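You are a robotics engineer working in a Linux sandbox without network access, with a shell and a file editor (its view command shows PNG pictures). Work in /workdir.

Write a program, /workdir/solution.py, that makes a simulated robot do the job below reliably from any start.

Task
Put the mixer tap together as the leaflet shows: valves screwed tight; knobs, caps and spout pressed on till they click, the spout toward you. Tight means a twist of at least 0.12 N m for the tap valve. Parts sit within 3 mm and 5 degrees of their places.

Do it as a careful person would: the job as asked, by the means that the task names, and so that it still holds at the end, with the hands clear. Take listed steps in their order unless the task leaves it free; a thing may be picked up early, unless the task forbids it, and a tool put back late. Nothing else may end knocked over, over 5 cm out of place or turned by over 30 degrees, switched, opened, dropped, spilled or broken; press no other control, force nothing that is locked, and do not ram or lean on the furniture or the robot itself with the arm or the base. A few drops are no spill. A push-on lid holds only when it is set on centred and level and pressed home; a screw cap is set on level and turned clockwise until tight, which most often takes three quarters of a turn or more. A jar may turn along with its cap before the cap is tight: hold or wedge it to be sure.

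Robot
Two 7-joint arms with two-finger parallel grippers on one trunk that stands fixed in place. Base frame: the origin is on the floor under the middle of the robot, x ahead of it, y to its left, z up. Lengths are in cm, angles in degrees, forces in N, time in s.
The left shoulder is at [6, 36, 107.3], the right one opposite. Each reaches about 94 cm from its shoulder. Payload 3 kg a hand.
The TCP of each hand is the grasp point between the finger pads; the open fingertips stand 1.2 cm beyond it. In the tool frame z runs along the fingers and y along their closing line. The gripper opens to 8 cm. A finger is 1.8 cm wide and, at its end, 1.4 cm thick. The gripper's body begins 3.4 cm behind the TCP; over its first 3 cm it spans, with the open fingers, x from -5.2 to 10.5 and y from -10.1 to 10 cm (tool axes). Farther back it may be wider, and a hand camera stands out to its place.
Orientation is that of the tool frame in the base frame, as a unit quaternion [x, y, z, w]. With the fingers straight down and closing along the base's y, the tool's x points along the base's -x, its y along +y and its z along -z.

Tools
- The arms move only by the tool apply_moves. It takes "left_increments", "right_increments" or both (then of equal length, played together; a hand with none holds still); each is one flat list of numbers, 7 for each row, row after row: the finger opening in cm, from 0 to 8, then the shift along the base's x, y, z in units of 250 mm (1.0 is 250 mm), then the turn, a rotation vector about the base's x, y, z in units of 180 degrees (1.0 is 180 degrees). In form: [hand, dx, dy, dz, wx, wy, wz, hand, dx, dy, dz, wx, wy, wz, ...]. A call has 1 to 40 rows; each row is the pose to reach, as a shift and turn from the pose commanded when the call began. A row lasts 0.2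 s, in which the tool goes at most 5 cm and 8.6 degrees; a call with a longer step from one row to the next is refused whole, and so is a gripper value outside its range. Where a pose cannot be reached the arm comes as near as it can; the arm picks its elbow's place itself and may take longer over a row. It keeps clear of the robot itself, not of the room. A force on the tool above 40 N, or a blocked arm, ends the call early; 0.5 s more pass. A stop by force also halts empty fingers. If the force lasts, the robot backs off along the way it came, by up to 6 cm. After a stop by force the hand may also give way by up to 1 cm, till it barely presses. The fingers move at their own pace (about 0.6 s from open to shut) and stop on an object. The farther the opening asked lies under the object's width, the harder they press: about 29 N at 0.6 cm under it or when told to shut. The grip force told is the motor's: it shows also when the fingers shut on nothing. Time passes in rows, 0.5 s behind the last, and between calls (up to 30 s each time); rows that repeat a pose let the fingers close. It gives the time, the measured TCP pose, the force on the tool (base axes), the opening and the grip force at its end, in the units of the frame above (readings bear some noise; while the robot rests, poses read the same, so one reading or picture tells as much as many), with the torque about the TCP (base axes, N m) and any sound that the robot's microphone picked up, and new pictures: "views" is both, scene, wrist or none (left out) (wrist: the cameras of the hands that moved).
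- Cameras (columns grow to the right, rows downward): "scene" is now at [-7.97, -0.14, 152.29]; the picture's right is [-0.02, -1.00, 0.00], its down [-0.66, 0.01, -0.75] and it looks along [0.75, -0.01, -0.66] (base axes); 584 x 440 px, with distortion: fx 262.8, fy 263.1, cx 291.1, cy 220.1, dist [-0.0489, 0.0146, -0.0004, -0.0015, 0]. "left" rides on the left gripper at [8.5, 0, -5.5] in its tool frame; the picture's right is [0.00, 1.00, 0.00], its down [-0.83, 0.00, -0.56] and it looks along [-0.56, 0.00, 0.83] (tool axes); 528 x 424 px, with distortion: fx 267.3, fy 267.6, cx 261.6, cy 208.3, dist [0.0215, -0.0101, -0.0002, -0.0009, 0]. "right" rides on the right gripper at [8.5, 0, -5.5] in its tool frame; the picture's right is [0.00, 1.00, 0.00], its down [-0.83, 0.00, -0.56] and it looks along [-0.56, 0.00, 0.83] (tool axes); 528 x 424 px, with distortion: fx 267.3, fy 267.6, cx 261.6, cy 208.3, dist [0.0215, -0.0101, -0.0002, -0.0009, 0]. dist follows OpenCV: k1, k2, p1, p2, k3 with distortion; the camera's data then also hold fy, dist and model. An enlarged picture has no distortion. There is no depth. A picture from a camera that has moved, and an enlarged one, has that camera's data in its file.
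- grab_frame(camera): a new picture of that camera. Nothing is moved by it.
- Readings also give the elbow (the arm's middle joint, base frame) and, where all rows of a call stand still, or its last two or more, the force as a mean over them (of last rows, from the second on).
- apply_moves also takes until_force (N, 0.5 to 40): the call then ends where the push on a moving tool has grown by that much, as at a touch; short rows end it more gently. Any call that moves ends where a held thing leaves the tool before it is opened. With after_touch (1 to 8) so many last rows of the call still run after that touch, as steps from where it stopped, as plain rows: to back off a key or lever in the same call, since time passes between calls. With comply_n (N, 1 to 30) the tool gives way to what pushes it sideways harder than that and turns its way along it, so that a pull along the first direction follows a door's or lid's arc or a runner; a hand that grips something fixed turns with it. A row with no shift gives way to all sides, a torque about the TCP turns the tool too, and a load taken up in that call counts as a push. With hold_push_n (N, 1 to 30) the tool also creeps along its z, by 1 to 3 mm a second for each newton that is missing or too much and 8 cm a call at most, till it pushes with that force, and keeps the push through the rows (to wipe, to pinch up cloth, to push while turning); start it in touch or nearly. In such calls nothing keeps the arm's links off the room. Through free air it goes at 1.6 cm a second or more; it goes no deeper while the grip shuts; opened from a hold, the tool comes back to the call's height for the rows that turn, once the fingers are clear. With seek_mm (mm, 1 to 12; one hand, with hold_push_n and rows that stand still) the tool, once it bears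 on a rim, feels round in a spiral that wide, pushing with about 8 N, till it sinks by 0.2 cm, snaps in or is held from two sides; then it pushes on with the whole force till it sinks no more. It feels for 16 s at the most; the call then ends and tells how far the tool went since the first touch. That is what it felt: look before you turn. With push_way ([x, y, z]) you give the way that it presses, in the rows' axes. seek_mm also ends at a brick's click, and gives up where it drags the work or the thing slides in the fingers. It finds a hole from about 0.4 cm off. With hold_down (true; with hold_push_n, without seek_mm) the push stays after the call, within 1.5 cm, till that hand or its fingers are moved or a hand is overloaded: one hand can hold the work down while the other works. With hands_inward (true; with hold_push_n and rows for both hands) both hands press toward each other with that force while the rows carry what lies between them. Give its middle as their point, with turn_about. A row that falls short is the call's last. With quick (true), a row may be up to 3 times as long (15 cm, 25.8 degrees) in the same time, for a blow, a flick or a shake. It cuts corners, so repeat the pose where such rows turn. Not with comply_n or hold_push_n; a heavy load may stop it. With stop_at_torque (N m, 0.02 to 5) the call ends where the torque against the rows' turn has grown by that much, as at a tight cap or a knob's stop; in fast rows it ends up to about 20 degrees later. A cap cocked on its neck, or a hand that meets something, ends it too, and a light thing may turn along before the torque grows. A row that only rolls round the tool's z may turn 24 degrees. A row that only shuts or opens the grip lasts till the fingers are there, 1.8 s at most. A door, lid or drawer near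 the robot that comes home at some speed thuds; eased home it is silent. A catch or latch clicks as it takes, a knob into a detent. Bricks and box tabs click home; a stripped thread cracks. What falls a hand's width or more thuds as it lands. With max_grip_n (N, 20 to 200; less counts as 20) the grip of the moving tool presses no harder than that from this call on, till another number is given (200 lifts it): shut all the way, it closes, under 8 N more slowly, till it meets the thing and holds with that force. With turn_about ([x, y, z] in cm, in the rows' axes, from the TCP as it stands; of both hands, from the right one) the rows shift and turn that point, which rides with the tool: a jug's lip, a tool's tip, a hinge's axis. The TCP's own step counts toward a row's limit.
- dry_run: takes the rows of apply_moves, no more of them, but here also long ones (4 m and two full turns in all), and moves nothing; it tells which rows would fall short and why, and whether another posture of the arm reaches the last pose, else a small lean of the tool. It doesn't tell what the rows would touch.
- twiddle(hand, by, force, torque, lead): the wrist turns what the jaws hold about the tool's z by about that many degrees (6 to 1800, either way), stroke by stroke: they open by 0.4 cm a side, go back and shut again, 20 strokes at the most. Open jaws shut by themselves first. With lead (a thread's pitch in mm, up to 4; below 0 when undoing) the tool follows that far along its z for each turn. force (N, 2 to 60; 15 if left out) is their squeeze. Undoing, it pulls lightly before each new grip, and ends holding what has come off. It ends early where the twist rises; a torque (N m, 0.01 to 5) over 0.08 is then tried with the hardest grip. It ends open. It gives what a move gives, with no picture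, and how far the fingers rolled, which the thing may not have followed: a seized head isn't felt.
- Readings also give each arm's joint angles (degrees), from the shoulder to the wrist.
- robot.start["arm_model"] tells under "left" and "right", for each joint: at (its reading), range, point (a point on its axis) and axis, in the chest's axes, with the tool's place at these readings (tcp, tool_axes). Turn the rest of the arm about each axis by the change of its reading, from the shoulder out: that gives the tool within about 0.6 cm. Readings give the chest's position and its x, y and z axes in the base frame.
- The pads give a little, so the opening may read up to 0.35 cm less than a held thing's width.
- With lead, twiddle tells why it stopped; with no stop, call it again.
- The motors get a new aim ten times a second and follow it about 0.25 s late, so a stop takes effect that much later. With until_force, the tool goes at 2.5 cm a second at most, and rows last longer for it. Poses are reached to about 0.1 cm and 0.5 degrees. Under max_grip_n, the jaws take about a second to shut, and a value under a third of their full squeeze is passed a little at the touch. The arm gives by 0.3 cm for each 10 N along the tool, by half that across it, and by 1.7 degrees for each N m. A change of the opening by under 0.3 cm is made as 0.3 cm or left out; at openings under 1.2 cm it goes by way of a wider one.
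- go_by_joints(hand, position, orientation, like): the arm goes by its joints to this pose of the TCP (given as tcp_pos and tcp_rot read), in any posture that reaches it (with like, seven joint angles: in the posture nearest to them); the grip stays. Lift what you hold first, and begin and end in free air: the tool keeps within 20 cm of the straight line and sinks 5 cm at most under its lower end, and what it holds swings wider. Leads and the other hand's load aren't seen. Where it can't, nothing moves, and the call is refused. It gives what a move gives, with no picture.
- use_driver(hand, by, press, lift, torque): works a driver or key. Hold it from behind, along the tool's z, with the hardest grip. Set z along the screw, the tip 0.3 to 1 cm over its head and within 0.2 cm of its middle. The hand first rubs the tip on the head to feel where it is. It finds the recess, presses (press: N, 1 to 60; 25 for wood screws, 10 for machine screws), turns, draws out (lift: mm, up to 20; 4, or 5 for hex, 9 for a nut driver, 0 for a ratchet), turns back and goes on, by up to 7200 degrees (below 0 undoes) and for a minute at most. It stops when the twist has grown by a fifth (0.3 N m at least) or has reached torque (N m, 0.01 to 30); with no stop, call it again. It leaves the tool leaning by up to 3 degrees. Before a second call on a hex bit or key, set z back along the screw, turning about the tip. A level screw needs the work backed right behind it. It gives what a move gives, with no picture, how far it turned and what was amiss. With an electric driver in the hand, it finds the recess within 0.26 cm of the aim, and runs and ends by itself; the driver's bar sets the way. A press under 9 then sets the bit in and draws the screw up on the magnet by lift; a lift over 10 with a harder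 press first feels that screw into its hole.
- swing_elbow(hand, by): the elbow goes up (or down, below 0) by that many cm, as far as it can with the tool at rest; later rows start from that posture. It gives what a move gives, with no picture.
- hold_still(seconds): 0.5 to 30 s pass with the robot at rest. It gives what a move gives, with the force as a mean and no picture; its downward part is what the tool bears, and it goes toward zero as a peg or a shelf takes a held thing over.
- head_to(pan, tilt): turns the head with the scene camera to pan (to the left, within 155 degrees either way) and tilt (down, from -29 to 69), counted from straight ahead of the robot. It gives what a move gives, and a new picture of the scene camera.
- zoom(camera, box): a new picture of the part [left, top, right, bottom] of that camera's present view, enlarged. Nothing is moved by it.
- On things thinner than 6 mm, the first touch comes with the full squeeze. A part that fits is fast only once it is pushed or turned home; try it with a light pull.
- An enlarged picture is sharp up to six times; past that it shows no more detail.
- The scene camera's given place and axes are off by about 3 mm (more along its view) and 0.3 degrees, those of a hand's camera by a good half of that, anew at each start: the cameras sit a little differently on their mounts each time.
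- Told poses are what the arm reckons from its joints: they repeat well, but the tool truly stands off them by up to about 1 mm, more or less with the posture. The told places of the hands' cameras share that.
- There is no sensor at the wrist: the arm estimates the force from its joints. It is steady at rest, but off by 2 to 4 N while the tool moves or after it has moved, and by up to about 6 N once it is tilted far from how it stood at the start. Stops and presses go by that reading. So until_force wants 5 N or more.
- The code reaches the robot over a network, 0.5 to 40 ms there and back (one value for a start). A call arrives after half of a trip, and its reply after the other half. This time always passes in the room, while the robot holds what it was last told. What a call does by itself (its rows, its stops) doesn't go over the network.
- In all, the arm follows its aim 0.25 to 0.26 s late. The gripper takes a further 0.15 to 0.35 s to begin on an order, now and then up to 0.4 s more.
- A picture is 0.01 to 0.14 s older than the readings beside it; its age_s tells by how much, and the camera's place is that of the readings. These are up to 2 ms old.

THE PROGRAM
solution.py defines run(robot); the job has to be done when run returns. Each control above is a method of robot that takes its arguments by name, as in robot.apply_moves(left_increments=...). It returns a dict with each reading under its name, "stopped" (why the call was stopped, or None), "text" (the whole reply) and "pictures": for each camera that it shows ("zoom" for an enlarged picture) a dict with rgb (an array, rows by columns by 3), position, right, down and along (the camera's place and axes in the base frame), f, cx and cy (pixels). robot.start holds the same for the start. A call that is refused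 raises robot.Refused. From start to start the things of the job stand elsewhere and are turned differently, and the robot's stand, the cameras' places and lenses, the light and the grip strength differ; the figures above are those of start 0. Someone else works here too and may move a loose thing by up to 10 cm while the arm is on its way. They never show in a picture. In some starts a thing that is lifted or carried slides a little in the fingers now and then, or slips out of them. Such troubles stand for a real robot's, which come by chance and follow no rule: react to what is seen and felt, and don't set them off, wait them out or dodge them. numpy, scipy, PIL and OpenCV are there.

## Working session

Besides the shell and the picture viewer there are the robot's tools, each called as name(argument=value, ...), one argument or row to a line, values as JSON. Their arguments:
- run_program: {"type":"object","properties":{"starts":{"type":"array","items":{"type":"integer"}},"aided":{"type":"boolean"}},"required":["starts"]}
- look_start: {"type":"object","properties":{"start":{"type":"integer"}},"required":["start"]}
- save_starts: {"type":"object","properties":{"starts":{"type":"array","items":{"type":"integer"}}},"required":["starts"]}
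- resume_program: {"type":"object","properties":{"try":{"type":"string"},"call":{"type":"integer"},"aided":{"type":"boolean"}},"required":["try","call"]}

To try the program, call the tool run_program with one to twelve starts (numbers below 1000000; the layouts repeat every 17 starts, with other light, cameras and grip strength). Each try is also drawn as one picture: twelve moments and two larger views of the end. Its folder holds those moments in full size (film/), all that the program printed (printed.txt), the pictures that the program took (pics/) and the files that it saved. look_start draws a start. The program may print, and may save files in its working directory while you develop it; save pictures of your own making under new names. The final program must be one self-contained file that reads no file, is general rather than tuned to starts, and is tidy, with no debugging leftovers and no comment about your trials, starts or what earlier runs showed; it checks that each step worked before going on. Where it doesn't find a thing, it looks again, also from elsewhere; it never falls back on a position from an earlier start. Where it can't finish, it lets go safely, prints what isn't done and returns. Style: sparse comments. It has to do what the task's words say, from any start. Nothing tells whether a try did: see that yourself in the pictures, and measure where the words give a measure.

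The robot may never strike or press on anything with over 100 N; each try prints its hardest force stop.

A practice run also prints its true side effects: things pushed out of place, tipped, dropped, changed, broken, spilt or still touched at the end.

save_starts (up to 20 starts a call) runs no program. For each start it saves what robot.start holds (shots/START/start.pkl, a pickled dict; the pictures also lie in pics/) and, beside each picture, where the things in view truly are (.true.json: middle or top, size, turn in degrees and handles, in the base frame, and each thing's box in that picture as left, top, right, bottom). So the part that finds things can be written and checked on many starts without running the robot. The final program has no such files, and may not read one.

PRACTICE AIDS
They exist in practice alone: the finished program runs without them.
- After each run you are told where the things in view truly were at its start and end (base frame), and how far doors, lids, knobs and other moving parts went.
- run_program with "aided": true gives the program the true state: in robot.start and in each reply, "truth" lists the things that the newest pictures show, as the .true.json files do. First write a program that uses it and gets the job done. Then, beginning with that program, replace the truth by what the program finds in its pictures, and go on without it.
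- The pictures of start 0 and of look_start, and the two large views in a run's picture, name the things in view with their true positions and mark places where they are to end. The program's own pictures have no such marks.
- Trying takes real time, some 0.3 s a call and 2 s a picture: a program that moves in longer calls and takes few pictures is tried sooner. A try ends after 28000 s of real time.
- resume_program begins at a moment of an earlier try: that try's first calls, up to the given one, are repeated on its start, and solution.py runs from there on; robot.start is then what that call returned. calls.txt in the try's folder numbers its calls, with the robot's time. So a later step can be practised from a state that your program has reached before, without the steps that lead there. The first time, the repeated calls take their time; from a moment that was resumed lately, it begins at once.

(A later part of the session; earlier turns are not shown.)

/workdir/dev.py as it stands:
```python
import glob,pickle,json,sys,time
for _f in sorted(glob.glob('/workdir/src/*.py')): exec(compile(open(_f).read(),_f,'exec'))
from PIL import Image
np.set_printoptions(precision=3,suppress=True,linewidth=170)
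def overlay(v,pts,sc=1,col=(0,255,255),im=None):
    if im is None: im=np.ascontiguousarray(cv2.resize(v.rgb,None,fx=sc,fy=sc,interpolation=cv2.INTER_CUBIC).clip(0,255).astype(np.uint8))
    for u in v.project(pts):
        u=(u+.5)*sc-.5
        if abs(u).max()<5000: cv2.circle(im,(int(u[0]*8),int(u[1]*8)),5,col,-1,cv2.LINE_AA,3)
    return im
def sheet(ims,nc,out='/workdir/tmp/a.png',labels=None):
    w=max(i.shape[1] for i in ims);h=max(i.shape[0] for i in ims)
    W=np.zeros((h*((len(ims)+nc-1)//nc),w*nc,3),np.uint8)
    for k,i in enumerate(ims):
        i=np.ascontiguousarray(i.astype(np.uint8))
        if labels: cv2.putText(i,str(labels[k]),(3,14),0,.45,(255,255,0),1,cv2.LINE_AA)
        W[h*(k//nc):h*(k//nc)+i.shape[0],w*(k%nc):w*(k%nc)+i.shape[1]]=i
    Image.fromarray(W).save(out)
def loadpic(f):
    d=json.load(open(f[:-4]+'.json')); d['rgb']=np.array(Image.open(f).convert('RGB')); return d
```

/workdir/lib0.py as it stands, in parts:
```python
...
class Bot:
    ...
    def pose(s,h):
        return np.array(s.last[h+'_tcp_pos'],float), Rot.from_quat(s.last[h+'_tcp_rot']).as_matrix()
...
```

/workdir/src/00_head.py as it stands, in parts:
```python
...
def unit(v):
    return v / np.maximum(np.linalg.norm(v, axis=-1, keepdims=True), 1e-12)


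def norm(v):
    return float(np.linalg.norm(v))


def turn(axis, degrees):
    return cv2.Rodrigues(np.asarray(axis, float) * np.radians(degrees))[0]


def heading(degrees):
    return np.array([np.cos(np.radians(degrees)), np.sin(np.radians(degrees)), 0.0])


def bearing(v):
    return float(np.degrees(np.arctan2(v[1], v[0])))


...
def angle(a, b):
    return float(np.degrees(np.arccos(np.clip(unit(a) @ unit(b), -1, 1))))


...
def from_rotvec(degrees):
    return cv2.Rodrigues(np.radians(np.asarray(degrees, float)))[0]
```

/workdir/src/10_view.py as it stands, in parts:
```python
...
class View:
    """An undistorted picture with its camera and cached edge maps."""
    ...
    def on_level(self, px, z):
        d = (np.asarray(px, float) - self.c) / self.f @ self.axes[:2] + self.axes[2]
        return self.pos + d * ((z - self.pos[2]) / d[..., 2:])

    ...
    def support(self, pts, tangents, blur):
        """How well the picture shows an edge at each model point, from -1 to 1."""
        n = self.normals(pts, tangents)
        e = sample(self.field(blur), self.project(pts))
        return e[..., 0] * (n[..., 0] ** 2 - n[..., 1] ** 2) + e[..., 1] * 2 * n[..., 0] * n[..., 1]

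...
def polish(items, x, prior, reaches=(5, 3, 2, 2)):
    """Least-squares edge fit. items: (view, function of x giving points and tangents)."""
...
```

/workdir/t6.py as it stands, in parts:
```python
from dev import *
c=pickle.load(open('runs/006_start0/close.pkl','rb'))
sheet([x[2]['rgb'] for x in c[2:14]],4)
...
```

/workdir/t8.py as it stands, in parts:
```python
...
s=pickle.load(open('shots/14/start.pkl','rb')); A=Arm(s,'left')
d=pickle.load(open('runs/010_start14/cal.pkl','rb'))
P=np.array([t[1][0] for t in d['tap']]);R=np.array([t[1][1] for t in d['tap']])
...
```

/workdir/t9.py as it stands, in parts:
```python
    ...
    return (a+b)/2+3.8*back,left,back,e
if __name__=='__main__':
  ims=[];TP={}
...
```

View /workdir/tmp/a.png

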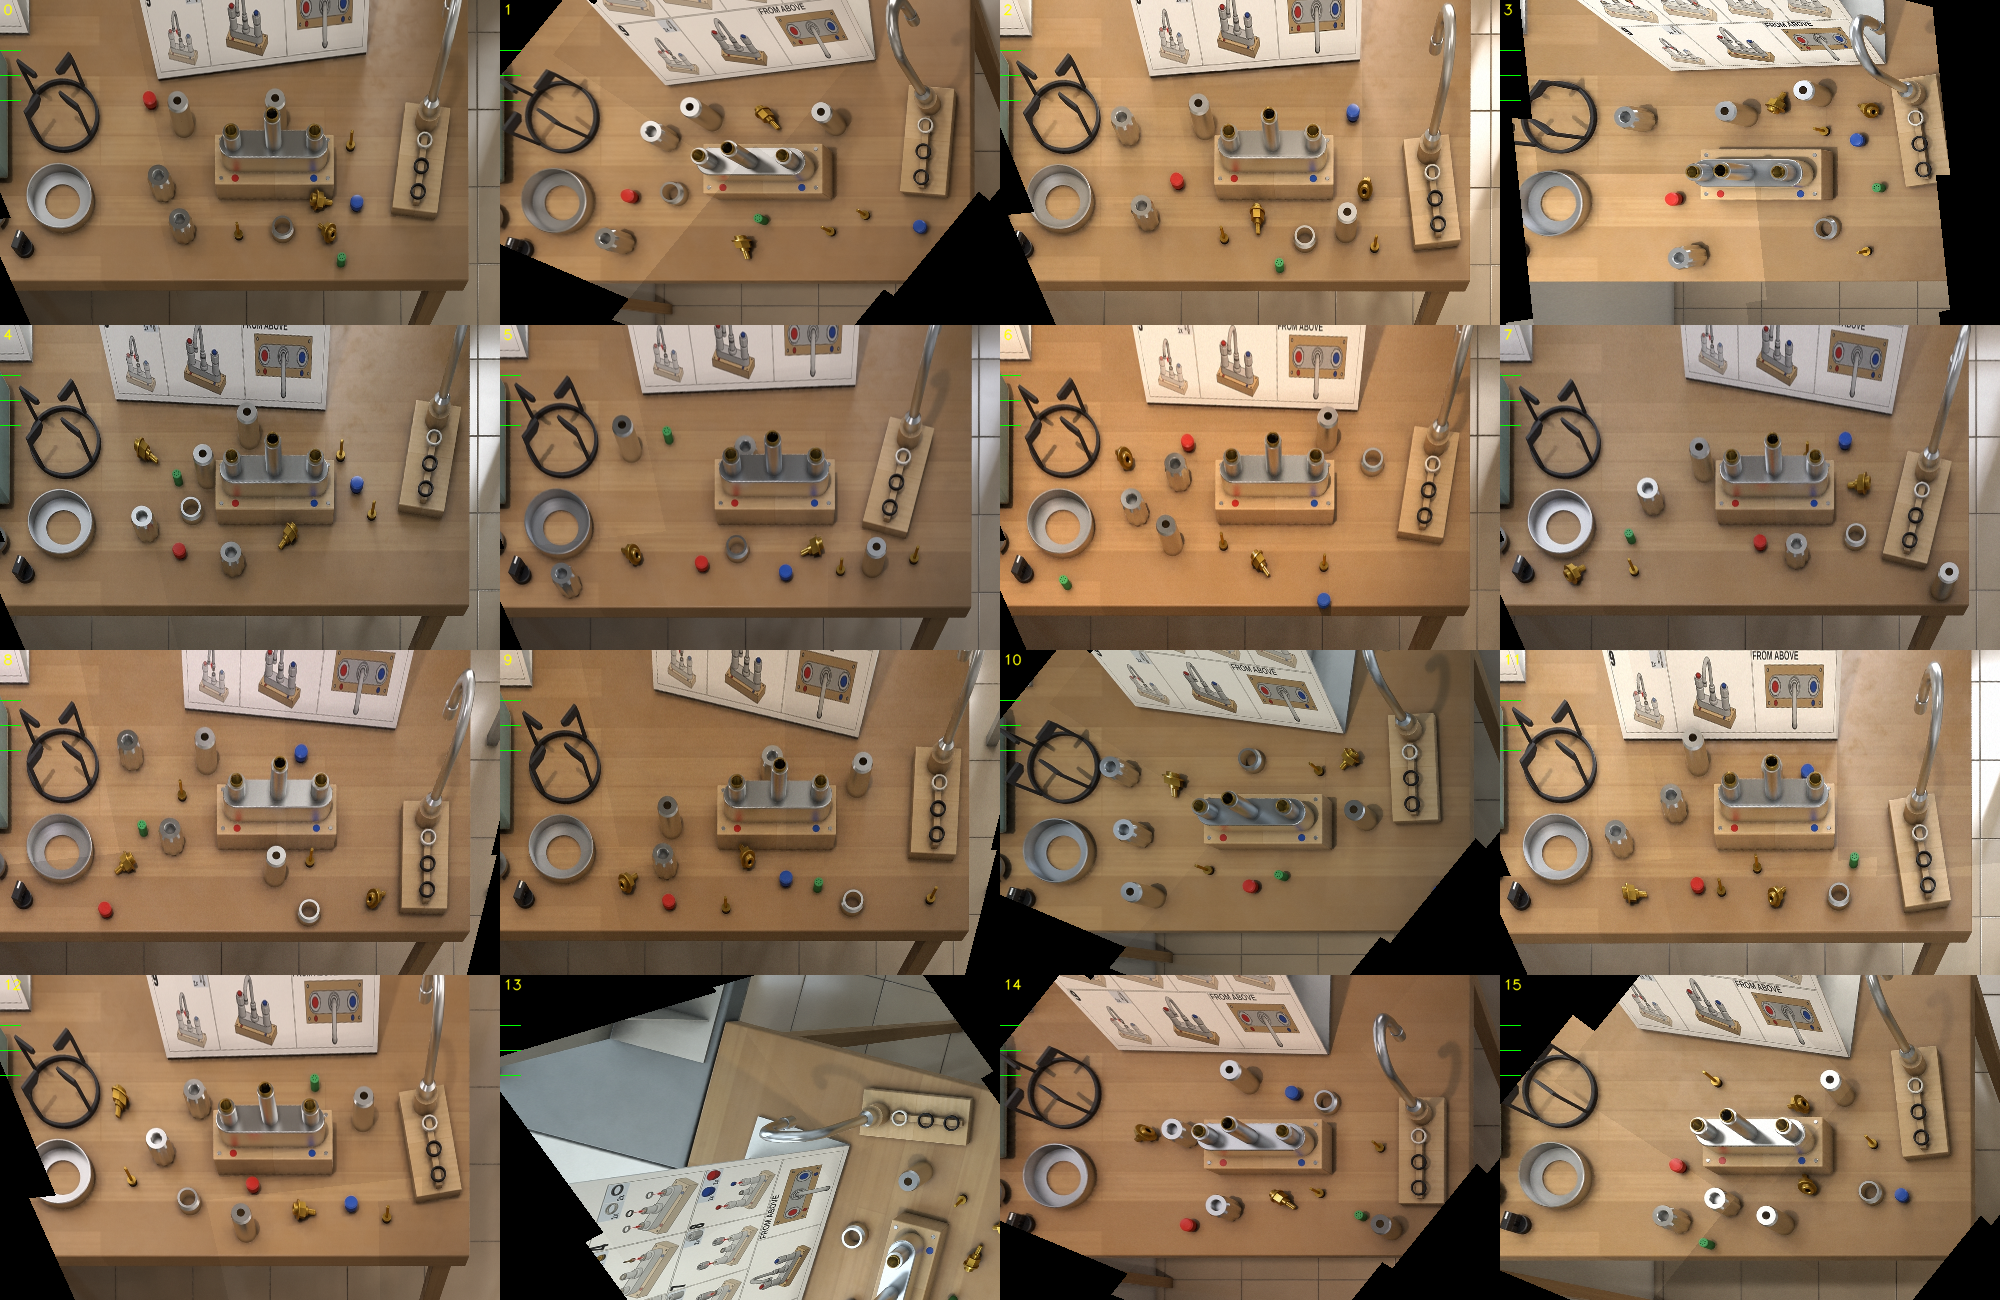

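```bash
cd /workdir
cat > src/20_solid.py <<'E'
# ---------------------------------------------------------------- shapes

def frame(axis):
    """A rotation whose third column is the given axis."""
    z = unit(np.asarray(axis, float))
    x = unit(np.cross(Y if abs(z[1]) < 0.9 else X, z))
    return np.column_stack([x, np.cross(z, x), z])


class Pose:
    """A place and an orientation; a @ b is b expressed outside of a."""

    def __init__(self, p, r=np.eye(3)):
        self.p, self.r = np.array(p, float), np.array(r, float)

    def __matmul__(self, other):
        return Pose(self.apply(other.p), self.r @ other.r)

    def __add__(self, shift):
        return Pose(self.p + shift, self.r)

    def apply(self, pts):
        return np.asarray(pts, float) @ self.r.T + self.p

    def local(self, pts):
        return (pts - self.p) @ self.r

    def inverse(self):
        return Pose(-self.p @ self.r, self.r.T)

    @property
    def axis(self):
        return self.r[:, 2]


def segment(a, b, spacing):
    a, b = np.array(a, float), np.array(b, float)
    count = max(2, int(norm(b - a) / spacing))
    return a + np.outer((np.arange(count) + 0.5) / count, b - a), np.tile(unit(b - a), (count, 1))


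def joined(pieces):
    return tuple(np.concatenate(column) for column in zip(*pieces))


class Solid:
    """A turned shape from its closed (radius, height) profile; a third entry marks a soft corner."""
    CELL = 0.01

    def __init__(self, *profile):
        self.profile = np.array([p[:2] for p in profile], float)
        self.sharp = np.array([len(p) == 2 and p[0] > 0 for p in profile])
        self.radius, self.top = self.profile.max(0)
        self.foot = self.profile[:, 1].min()
        cells = np.round((self.profile - [0, self.foot]) / self.CELL).astype(np.int32) + [0, 4]
        mask = np.zeros(cells.max(0)[::-1] + 5, np.uint8)
        cv2.fillPoly(mask, [cells], 1)
        self.mask = cv2.erode(mask, np.ones((3, 3), np.uint8)).astype(bool)

    def contains(self, pts):
        r = np.hypot(pts[..., 0], pts[..., 1]) / self.CELL + 0.5
        h = (pts[..., 2] - self.foot) / self.CELL + 4.5
        rows, cols = self.mask.shape
        return self.mask[np.clip(h, 0, rows - 1).astype(int), np.clip(r, 0, cols - 1).astype(int)]

    def hides(self, pts, eye):
        steps = np.concatenate([np.arange(0.03, 0.5, 0.03), np.arange(0.5, 7, 0.08)])
        return self.contains(pts[:, None] + steps[:, None] * unit(eye - pts)[:, None]).any(1)

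    def lines(self, eye, spacing):
        """Creases and silhouettes as pieces of (points, tangents)."""
        pieces = []
        for i, (r, h) in enumerate(self.profile):
            if self.sharp[i]:
                a = np.linspace(0, 2 * np.pi, max(10, int(2 * np.pi * r / spacing)), endpoint=False)
                c, s = np.cos(a), np.sin(a)
                pieces.append((np.stack([r * c, r * s, h + 0 * a], 1), np.stack([-s, c, 0 * a], 1)))
            j = (i + 1) % len(self.profile)
            r2, h2 = self.profile[j]
            if h2 - h > 0.25 and r > 0 and (self.sharp[i] or self.sharp[j]):
                cos = (r + (r2 - r) / (h2 - h) * (eye[2] - h)) / max(np.hypot(*eye[:2]), 1e-6)
                for side in (-1, 1) if abs(cos) < 0.97 else ():
                    out = heading(bearing(eye) + side * np.degrees(np.arccos(cos)))
                    pieces.append(segment(r * out + h * Z, r2 * out + h2 * Z, spacing))
        return pieces

    def edges(self, eye, spacing):
        """Edge points that show from the eye, with their tangents, in the shape's own axes."""
        pts, tangents = joined(self.lines(eye, spacing))
        shown = ~self.hides(pts, eye)
        return pts[shown], tangents[shown]

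    def skin(self):
        """Points all over the surface."""
        ring = np.vstack([segment([*a, 0], [*b, 0], 0.25)[0]
                          for a, b in zip(self.profile, np.roll(self.profile, 1, 0))] +
                         [np.pad(self.profile, ((0, 0), (0, 1)))])
        return np.vstack([np.outer(ring[:, 0], heading(a)) + np.outer(ring[:, 1], Z) for a in range(0, 360, 10)])


class Nut(Solid):
    """A turned shape with a hexagonal stretch whose flats face along y."""

    def __init__(self, flats, low, high, *profile):
        super().__init__(*profile)
        self.flats, self.span = flats, (low, high)

    def contains(self, pts):
        across = np.abs(pts @ np.array([heading(a) for a in (30, 90, 150)]).T).max(-1)
        between = (pts[..., 2] > self.span[0]) & (pts[..., 2] < self.span[1] - 0.01)
        return super().contains(pts) | (between & (across < self.flats / 2 - 0.01))

    def lines(self, eye, spacing):
        corners = [self.flats / np.sqrt(3) * heading(a) for a in range(0, 420, 60)]
        low, high = (h * Z for h in self.span)
        pieces = super().lines(eye, spacing)
        for a, b in zip(corners, corners[1:]):
            pieces += [segment(a + low, a + high, spacing), segment(a + high, b + high, spacing)]
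        return pieces


class SwanNeck(Solid):
    """A turned foot with a tube that rises from it and arches over toward x."""

    def __init__(self, bore, rise, bend, outlet, *profile):
        super().__init__(*profile)
        self.tube, self.rise, self.bend = bore, rise, bend
        a = np.radians(np.arange(0, 181, 3))
        arch = (np.stack([bend - bend * np.cos(a), 0 * a, rise + bend * np.sin(a)], 1),
                np.stack([np.sin(a), 0 * a, np.cos(a)], 1))
        self.spine = joined([segment(self.top * Z, rise * Z, 0.25), arch,
                             segment([2 * bend, 0, rise], [2 * bend, 0, outlet], 0.25)])

    def lines(self, eye, spacing):
        pts, tangents = self.spine
        side = self.tube * unit(np.cross(tangents, eye - pts))
        return super().lines(eye, spacing) + [(pts + side, tangents), (pts - side, tangents)]

    def hides(self, pts, eye):
        ray, to = unit(eye - pts), self.spine[0] - pts[:, None]
        along = np.maximum((to * ray[:, None]).sum(2), 0)
        gap = np.linalg.norm(to - along[..., None] * ray[:, None], axis=2).min(1)
        return super().hides(pts, eye) | (gap < 0.9 * self.tube)

    def skin(self):
        pts, tangents = self.spine
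        return np.vstack([super().skin()] + [pts + 1.1 * self.tube * (c * Y + s * np.cross(tangents, Y))
                                             for c, s, _ in map(heading, range(0, 360, 20))])
E
cat > t10.py <<'E'
from dev import *
CA=unit(np.array([[0,1,0],[-.827,0,-.562],[-.562,0,.827]])); C0=np.array([8.5,0,-5.5])
d=pickle.load(open('runs/010_start14/cal.pkl','rb'))
xm=np.array([ 0.091,-0.017,0.011,-0.114,0,0.132])
Rm=from_rotvec(xm[3:]); CP=Rm.T@(C0-xm[:3]); CAx=CA@Rm
def mk(pose,pic):
    v=View(pic); p,R=pose; v.pos=p+R@CP; v.axes=CAx@R.T; v.tool=pose; return v
def valve(g):
    rt,h1,h2,af,h3,rn,h4,rs,top=g
    return Nut(af,h2,h3,(0,0),(rt-.1,0),(rt,.1,1),(rt,h1),(1.5,h1),(1.5,h2),(rn,h2,1),(rn,h3),(rn,h4-.07,1),(rn-.07,h4),(rs,h4,1),(rs,top-.08),(rs-.08,top),(0,top))
def geofit(V,f,g,pose,pp=.05,reaches=(10,7,5,4,3,2),pr=[1,1,1,10,10,20]):
    x=np.r_[np.zeros(6),g]
    def ps(y): return pose@Pose(y[:3],from_rotvec(y[3:6]))
    for reach in reaches:
        items=[]
        for v in V:
            eye=ps(x).local(v.pos); S=f(x[6:]); P,T=joined(S.lines(eye,.08)); m=~S.hides(P,eye); J=[]
            for k in range(len(g)):
                y=x[6:].copy(); e=1e-5; y[k]+=e; P2=joined(f(y).lines(eye,.08))[0]
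                J.append((P2-P)/e if len(P2)==len(P) else 0*P)
            J=np.array(J)[:,m];P=P[m];T=T[m]
            items.append((v,lambda y,P=P,T=T,J=J,g0=x[6:].copy():(ps(y).apply(P+np.tensordot(y[6:]-g0,J,1)),T@ps(y).r.T)))
        x=polish(items,x,list(pr)+list(np.broadcast_to(pp,len(g))),(reach,))
    return ps(x),x[6:],[overlay(v,m(x)[0]) for v,m in items]
def score(V,S,pose,D,blur=3):
    sc=0
    for v in V:
        P,T=S.edges(pose.local(v.pos),.2); sc=sc+v.support(pose.apply(P)+D[:,None],T@pose.r.T,blur).mean(1)
    k=np.argmax(sc); return sc[k]/len(V),pose+D[k]
if __name__=='__main__':
    V=[mk(pose,pic) for t,pose,pic in d['parts'] if 'tap valve' in t['name']]; t=[t for t,_,_ in d['parts'] if 'tap valve' in t['name']][0]; print(t)
    g=np.array((.95,.8,1.05,2.2,2.35,.65,2.95,.4,4.5))+1e-3; S=valve(g)
    D=np.array(list(itertools.product(np.arange(-.6,.61,.05),np.arange(-.6,.61,.05),[0,.1])))
    c=[]
    for yaw in range(0,360,6):
        for roll in (0,15,30,45):
            R=turn(Z,yaw)@turn(Y,108)@turn(Z,roll); c.append(score(V,S,Pose(np.array(t['centre'])-2.25*R[:,2],R),D[::1],4)+(yaw,roll))
    c.sort(key=lambda t:-t[0]); print([(round(k[0],2),)+k[2:] for k in c[:4]])
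    p,g,ims=geofit(V,valve,g,c[0][1]); print(p.p,p.r,angle(p.axis,Z),g)
    c=pickle.load(open('runs/006_start0/close.pkl','rb'))
    V=[View(c[k][2]) for k in (3,4,5,10)]
    def neck(g):
        tb,rise,bend,h0,h1,h2=g
        return SwanNeck(tb,rise,bend,rise-1,(0,0),(.9,0,1),(.9,h0,1),(1.5,h0),(1.5,h1),(.95,h2),(0,h2))
    for v in V: print(v.pos,v.f)
    g=np.array((.85,10,4.6,1.8,3,3.6))+1e-3; S=neck(g); c=[]
    D=np.array(list(itertools.product(np.arange(-1,1.01,.1),np.arange(-1,1.01,.1),np.arange(-.8,.81,.2))))
    for yaw in range(-16,5,3): c.append(score(V[:3],S,Pose([85.3,-25,75.2],turn(Z,yaw)),D,5))
    c.sort(key=lambda t:-t[0]); print(c[0][0],c[0][1].p)
    p,g,im2=geofit(V[:3],neck,g,c[0][1],.3,(20,15,10,10,7,5,4,3),[1,1,.001,5,5,10]); print(p.p,p.r,g)
    sheet(ims+im2,3)
E
python t10.py
```

```text
{'name': 'tap valve', 'centre': [55.2, 26.0, 75.1], 'size': [3.0, 3.0, 4.5], 'yaw': -173.0, 'tilt': 108, 'foot_top_z': [72.9, 77.2]}
[(np.float64(0.35), 186, 30), (np.float64(0.32), 186, 15), (np.float64(0.31), 186, 0), (np.float64(0.3), 186, 45)]
[57.314 26.255 75.846] [[ 0.323 -0.041 -0.945]
 [-0.464 -0.878 -0.12 ]
 [-0.825  0.477 -0.303]] 107.62899786558432 [0.907 0.798 1.067 2.201 2.299 0.7   2.928 0.397 4.463]
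[ 68.58 -25.12 102.79] 1604.8
[ 70.38 -46.12 100.29] 768.3
[ 68.96 -44.83  93.26] 1603.4
[ 60.05  23.44 108.31] 267.3
0.24879095281034835 [ 85.2 -24.9  75.4]
[ 85.142 -24.869  75.404] [[ 0.993  0.12   0.023]
 [-0.12   0.993 -0.007]
 [-0.023  0.004  1.   ]] [0.887 9.808 4.506 1.888 3.078 3.549]
```

View /workdir/tmp/a.png

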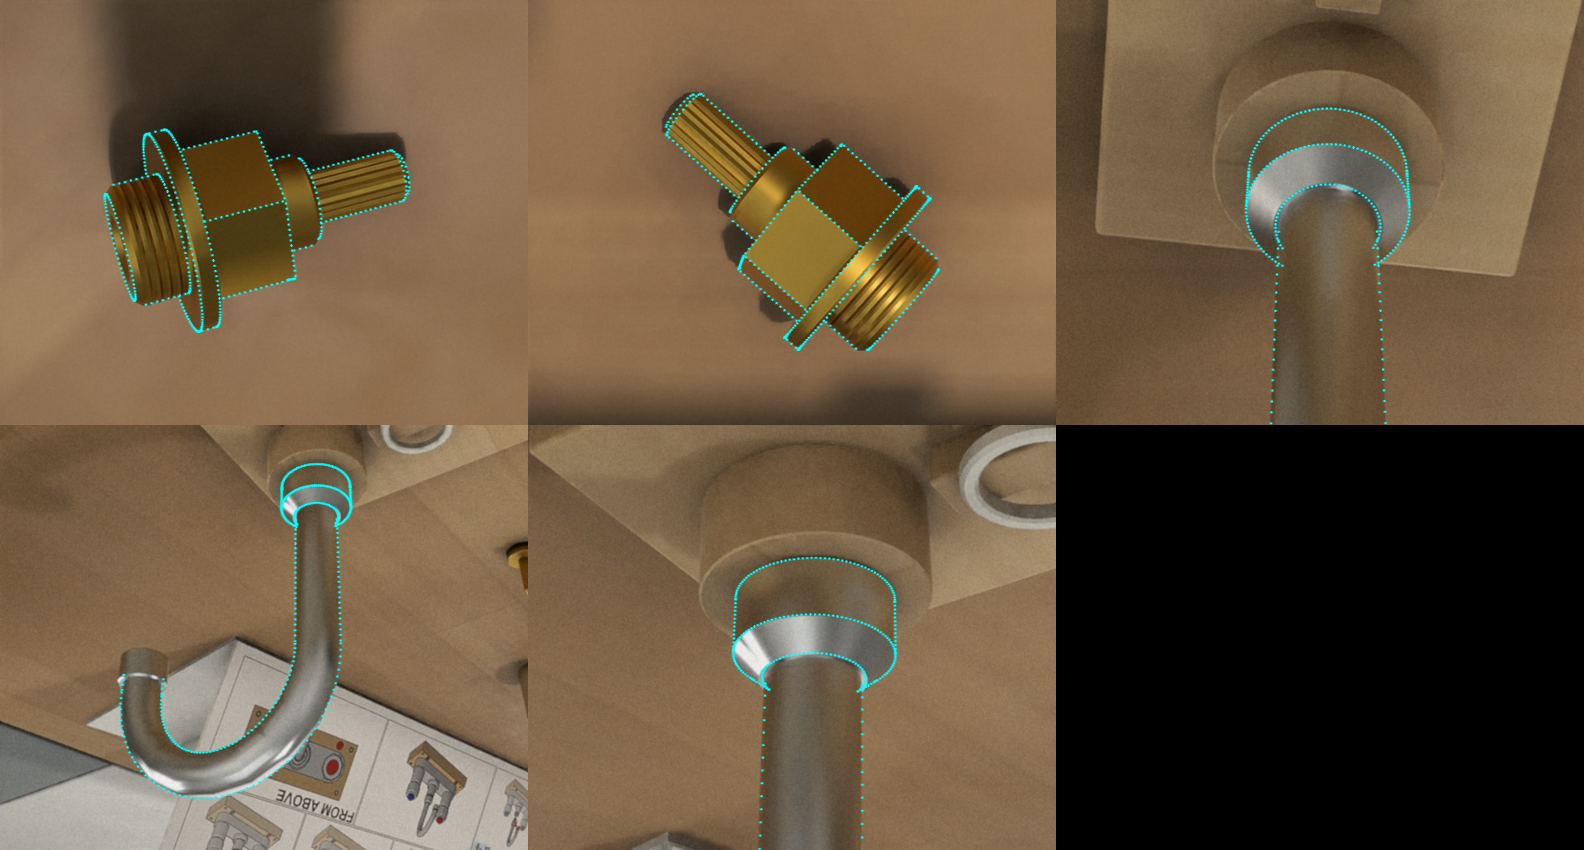

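```bash
cd /workdir && cat > t11.py <<'E'
from t10 import *
v=mk(*d['tap'][18][1:]); C=np.array([64.346,20.471,0]); l=unit(np.array([10.79,10.716,0])); b=np.cross(l,Z)
for px,z in (((31,100),77.1),((512,101),77.1),((72,284),77.1),((470,284),77.1),((114,124),77.1),((428,124),77.1),((270,164),79.65),((270,266),79.65),((62,215),79.65),((482,215),79.65),((57,124),77.2)):
    P=v.on_level(px,z)-C; print(px,round(P@l,2),round(P@b,2))
c=pickle.load(open('runs/006_start0/close.pkl','rb')); v=View(c[3][2]); O=np.array([85.2,-24.9,0]); f=heading(-7); s=np.cross(Z,f)
for px,z in (((1096-1056,233),75.2),((1514-1056,275),75.2),((1213-1056,160),77.3),((1443-1056,160),77.3),((1318-1056,6),76.2),((1380-1056,10),76.2)):
    P=v.on_level(px,z)-O; print(px,round(P@f,2),round(P@s,2))
s=pickle.load(open('sv/0.pkl','rb')); print([t for t in s['truth'] if 'board' in t['name']])
import glob,json
for f in glob.glob('shots/*/pics/*.true.json'):
    for t in json.load(open(f)) if isinstance(json.load(open(f)),list) else json.load(open(f)).get('things',[]):
        if t['name'] not in ('valve seal','spout ring','spout collar','flow insert','washer jumper','valve shroud','tap valve','tap knob','red index cap','blue index cap','swan-neck spout') and f.startswith('shots/1/'): print(t)
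E
python t11.py; ls shots/1 shots/1/pics
```

```text
(31, 100) -11.32 -4.66
(512, 101) 11.35 -4.72
(72, 284) -11.23 4.76
(470, 284) 11.41 4.68
(114, 124) -7.58 -3.64
(428, 124) 7.55 -3.7
(270, 164) -0.09 -2.42
(270, 266) -0.04 2.54
(62, 215) -10.04 -0.03
(482, 215) 10.14 -0.11
(57, 124) -10.28 -3.64
(40, 233) 3.34 -4.44
(458, 275) 3.38 4.49
(157, 160) -0.11 -2.16
(387, 160) -0.63 2.13
(262, 6) -3.0 -0.52
(324, 10) -3.05 0.63
[]
shots/1:
pics
start.pkl

shots/1/pics:
000_left.json
000_left.png
000_left.true.json
000_right.json
000_right.png
000_right.true.json
000_scene.json
000_scene.png
000_scene.true.json
```

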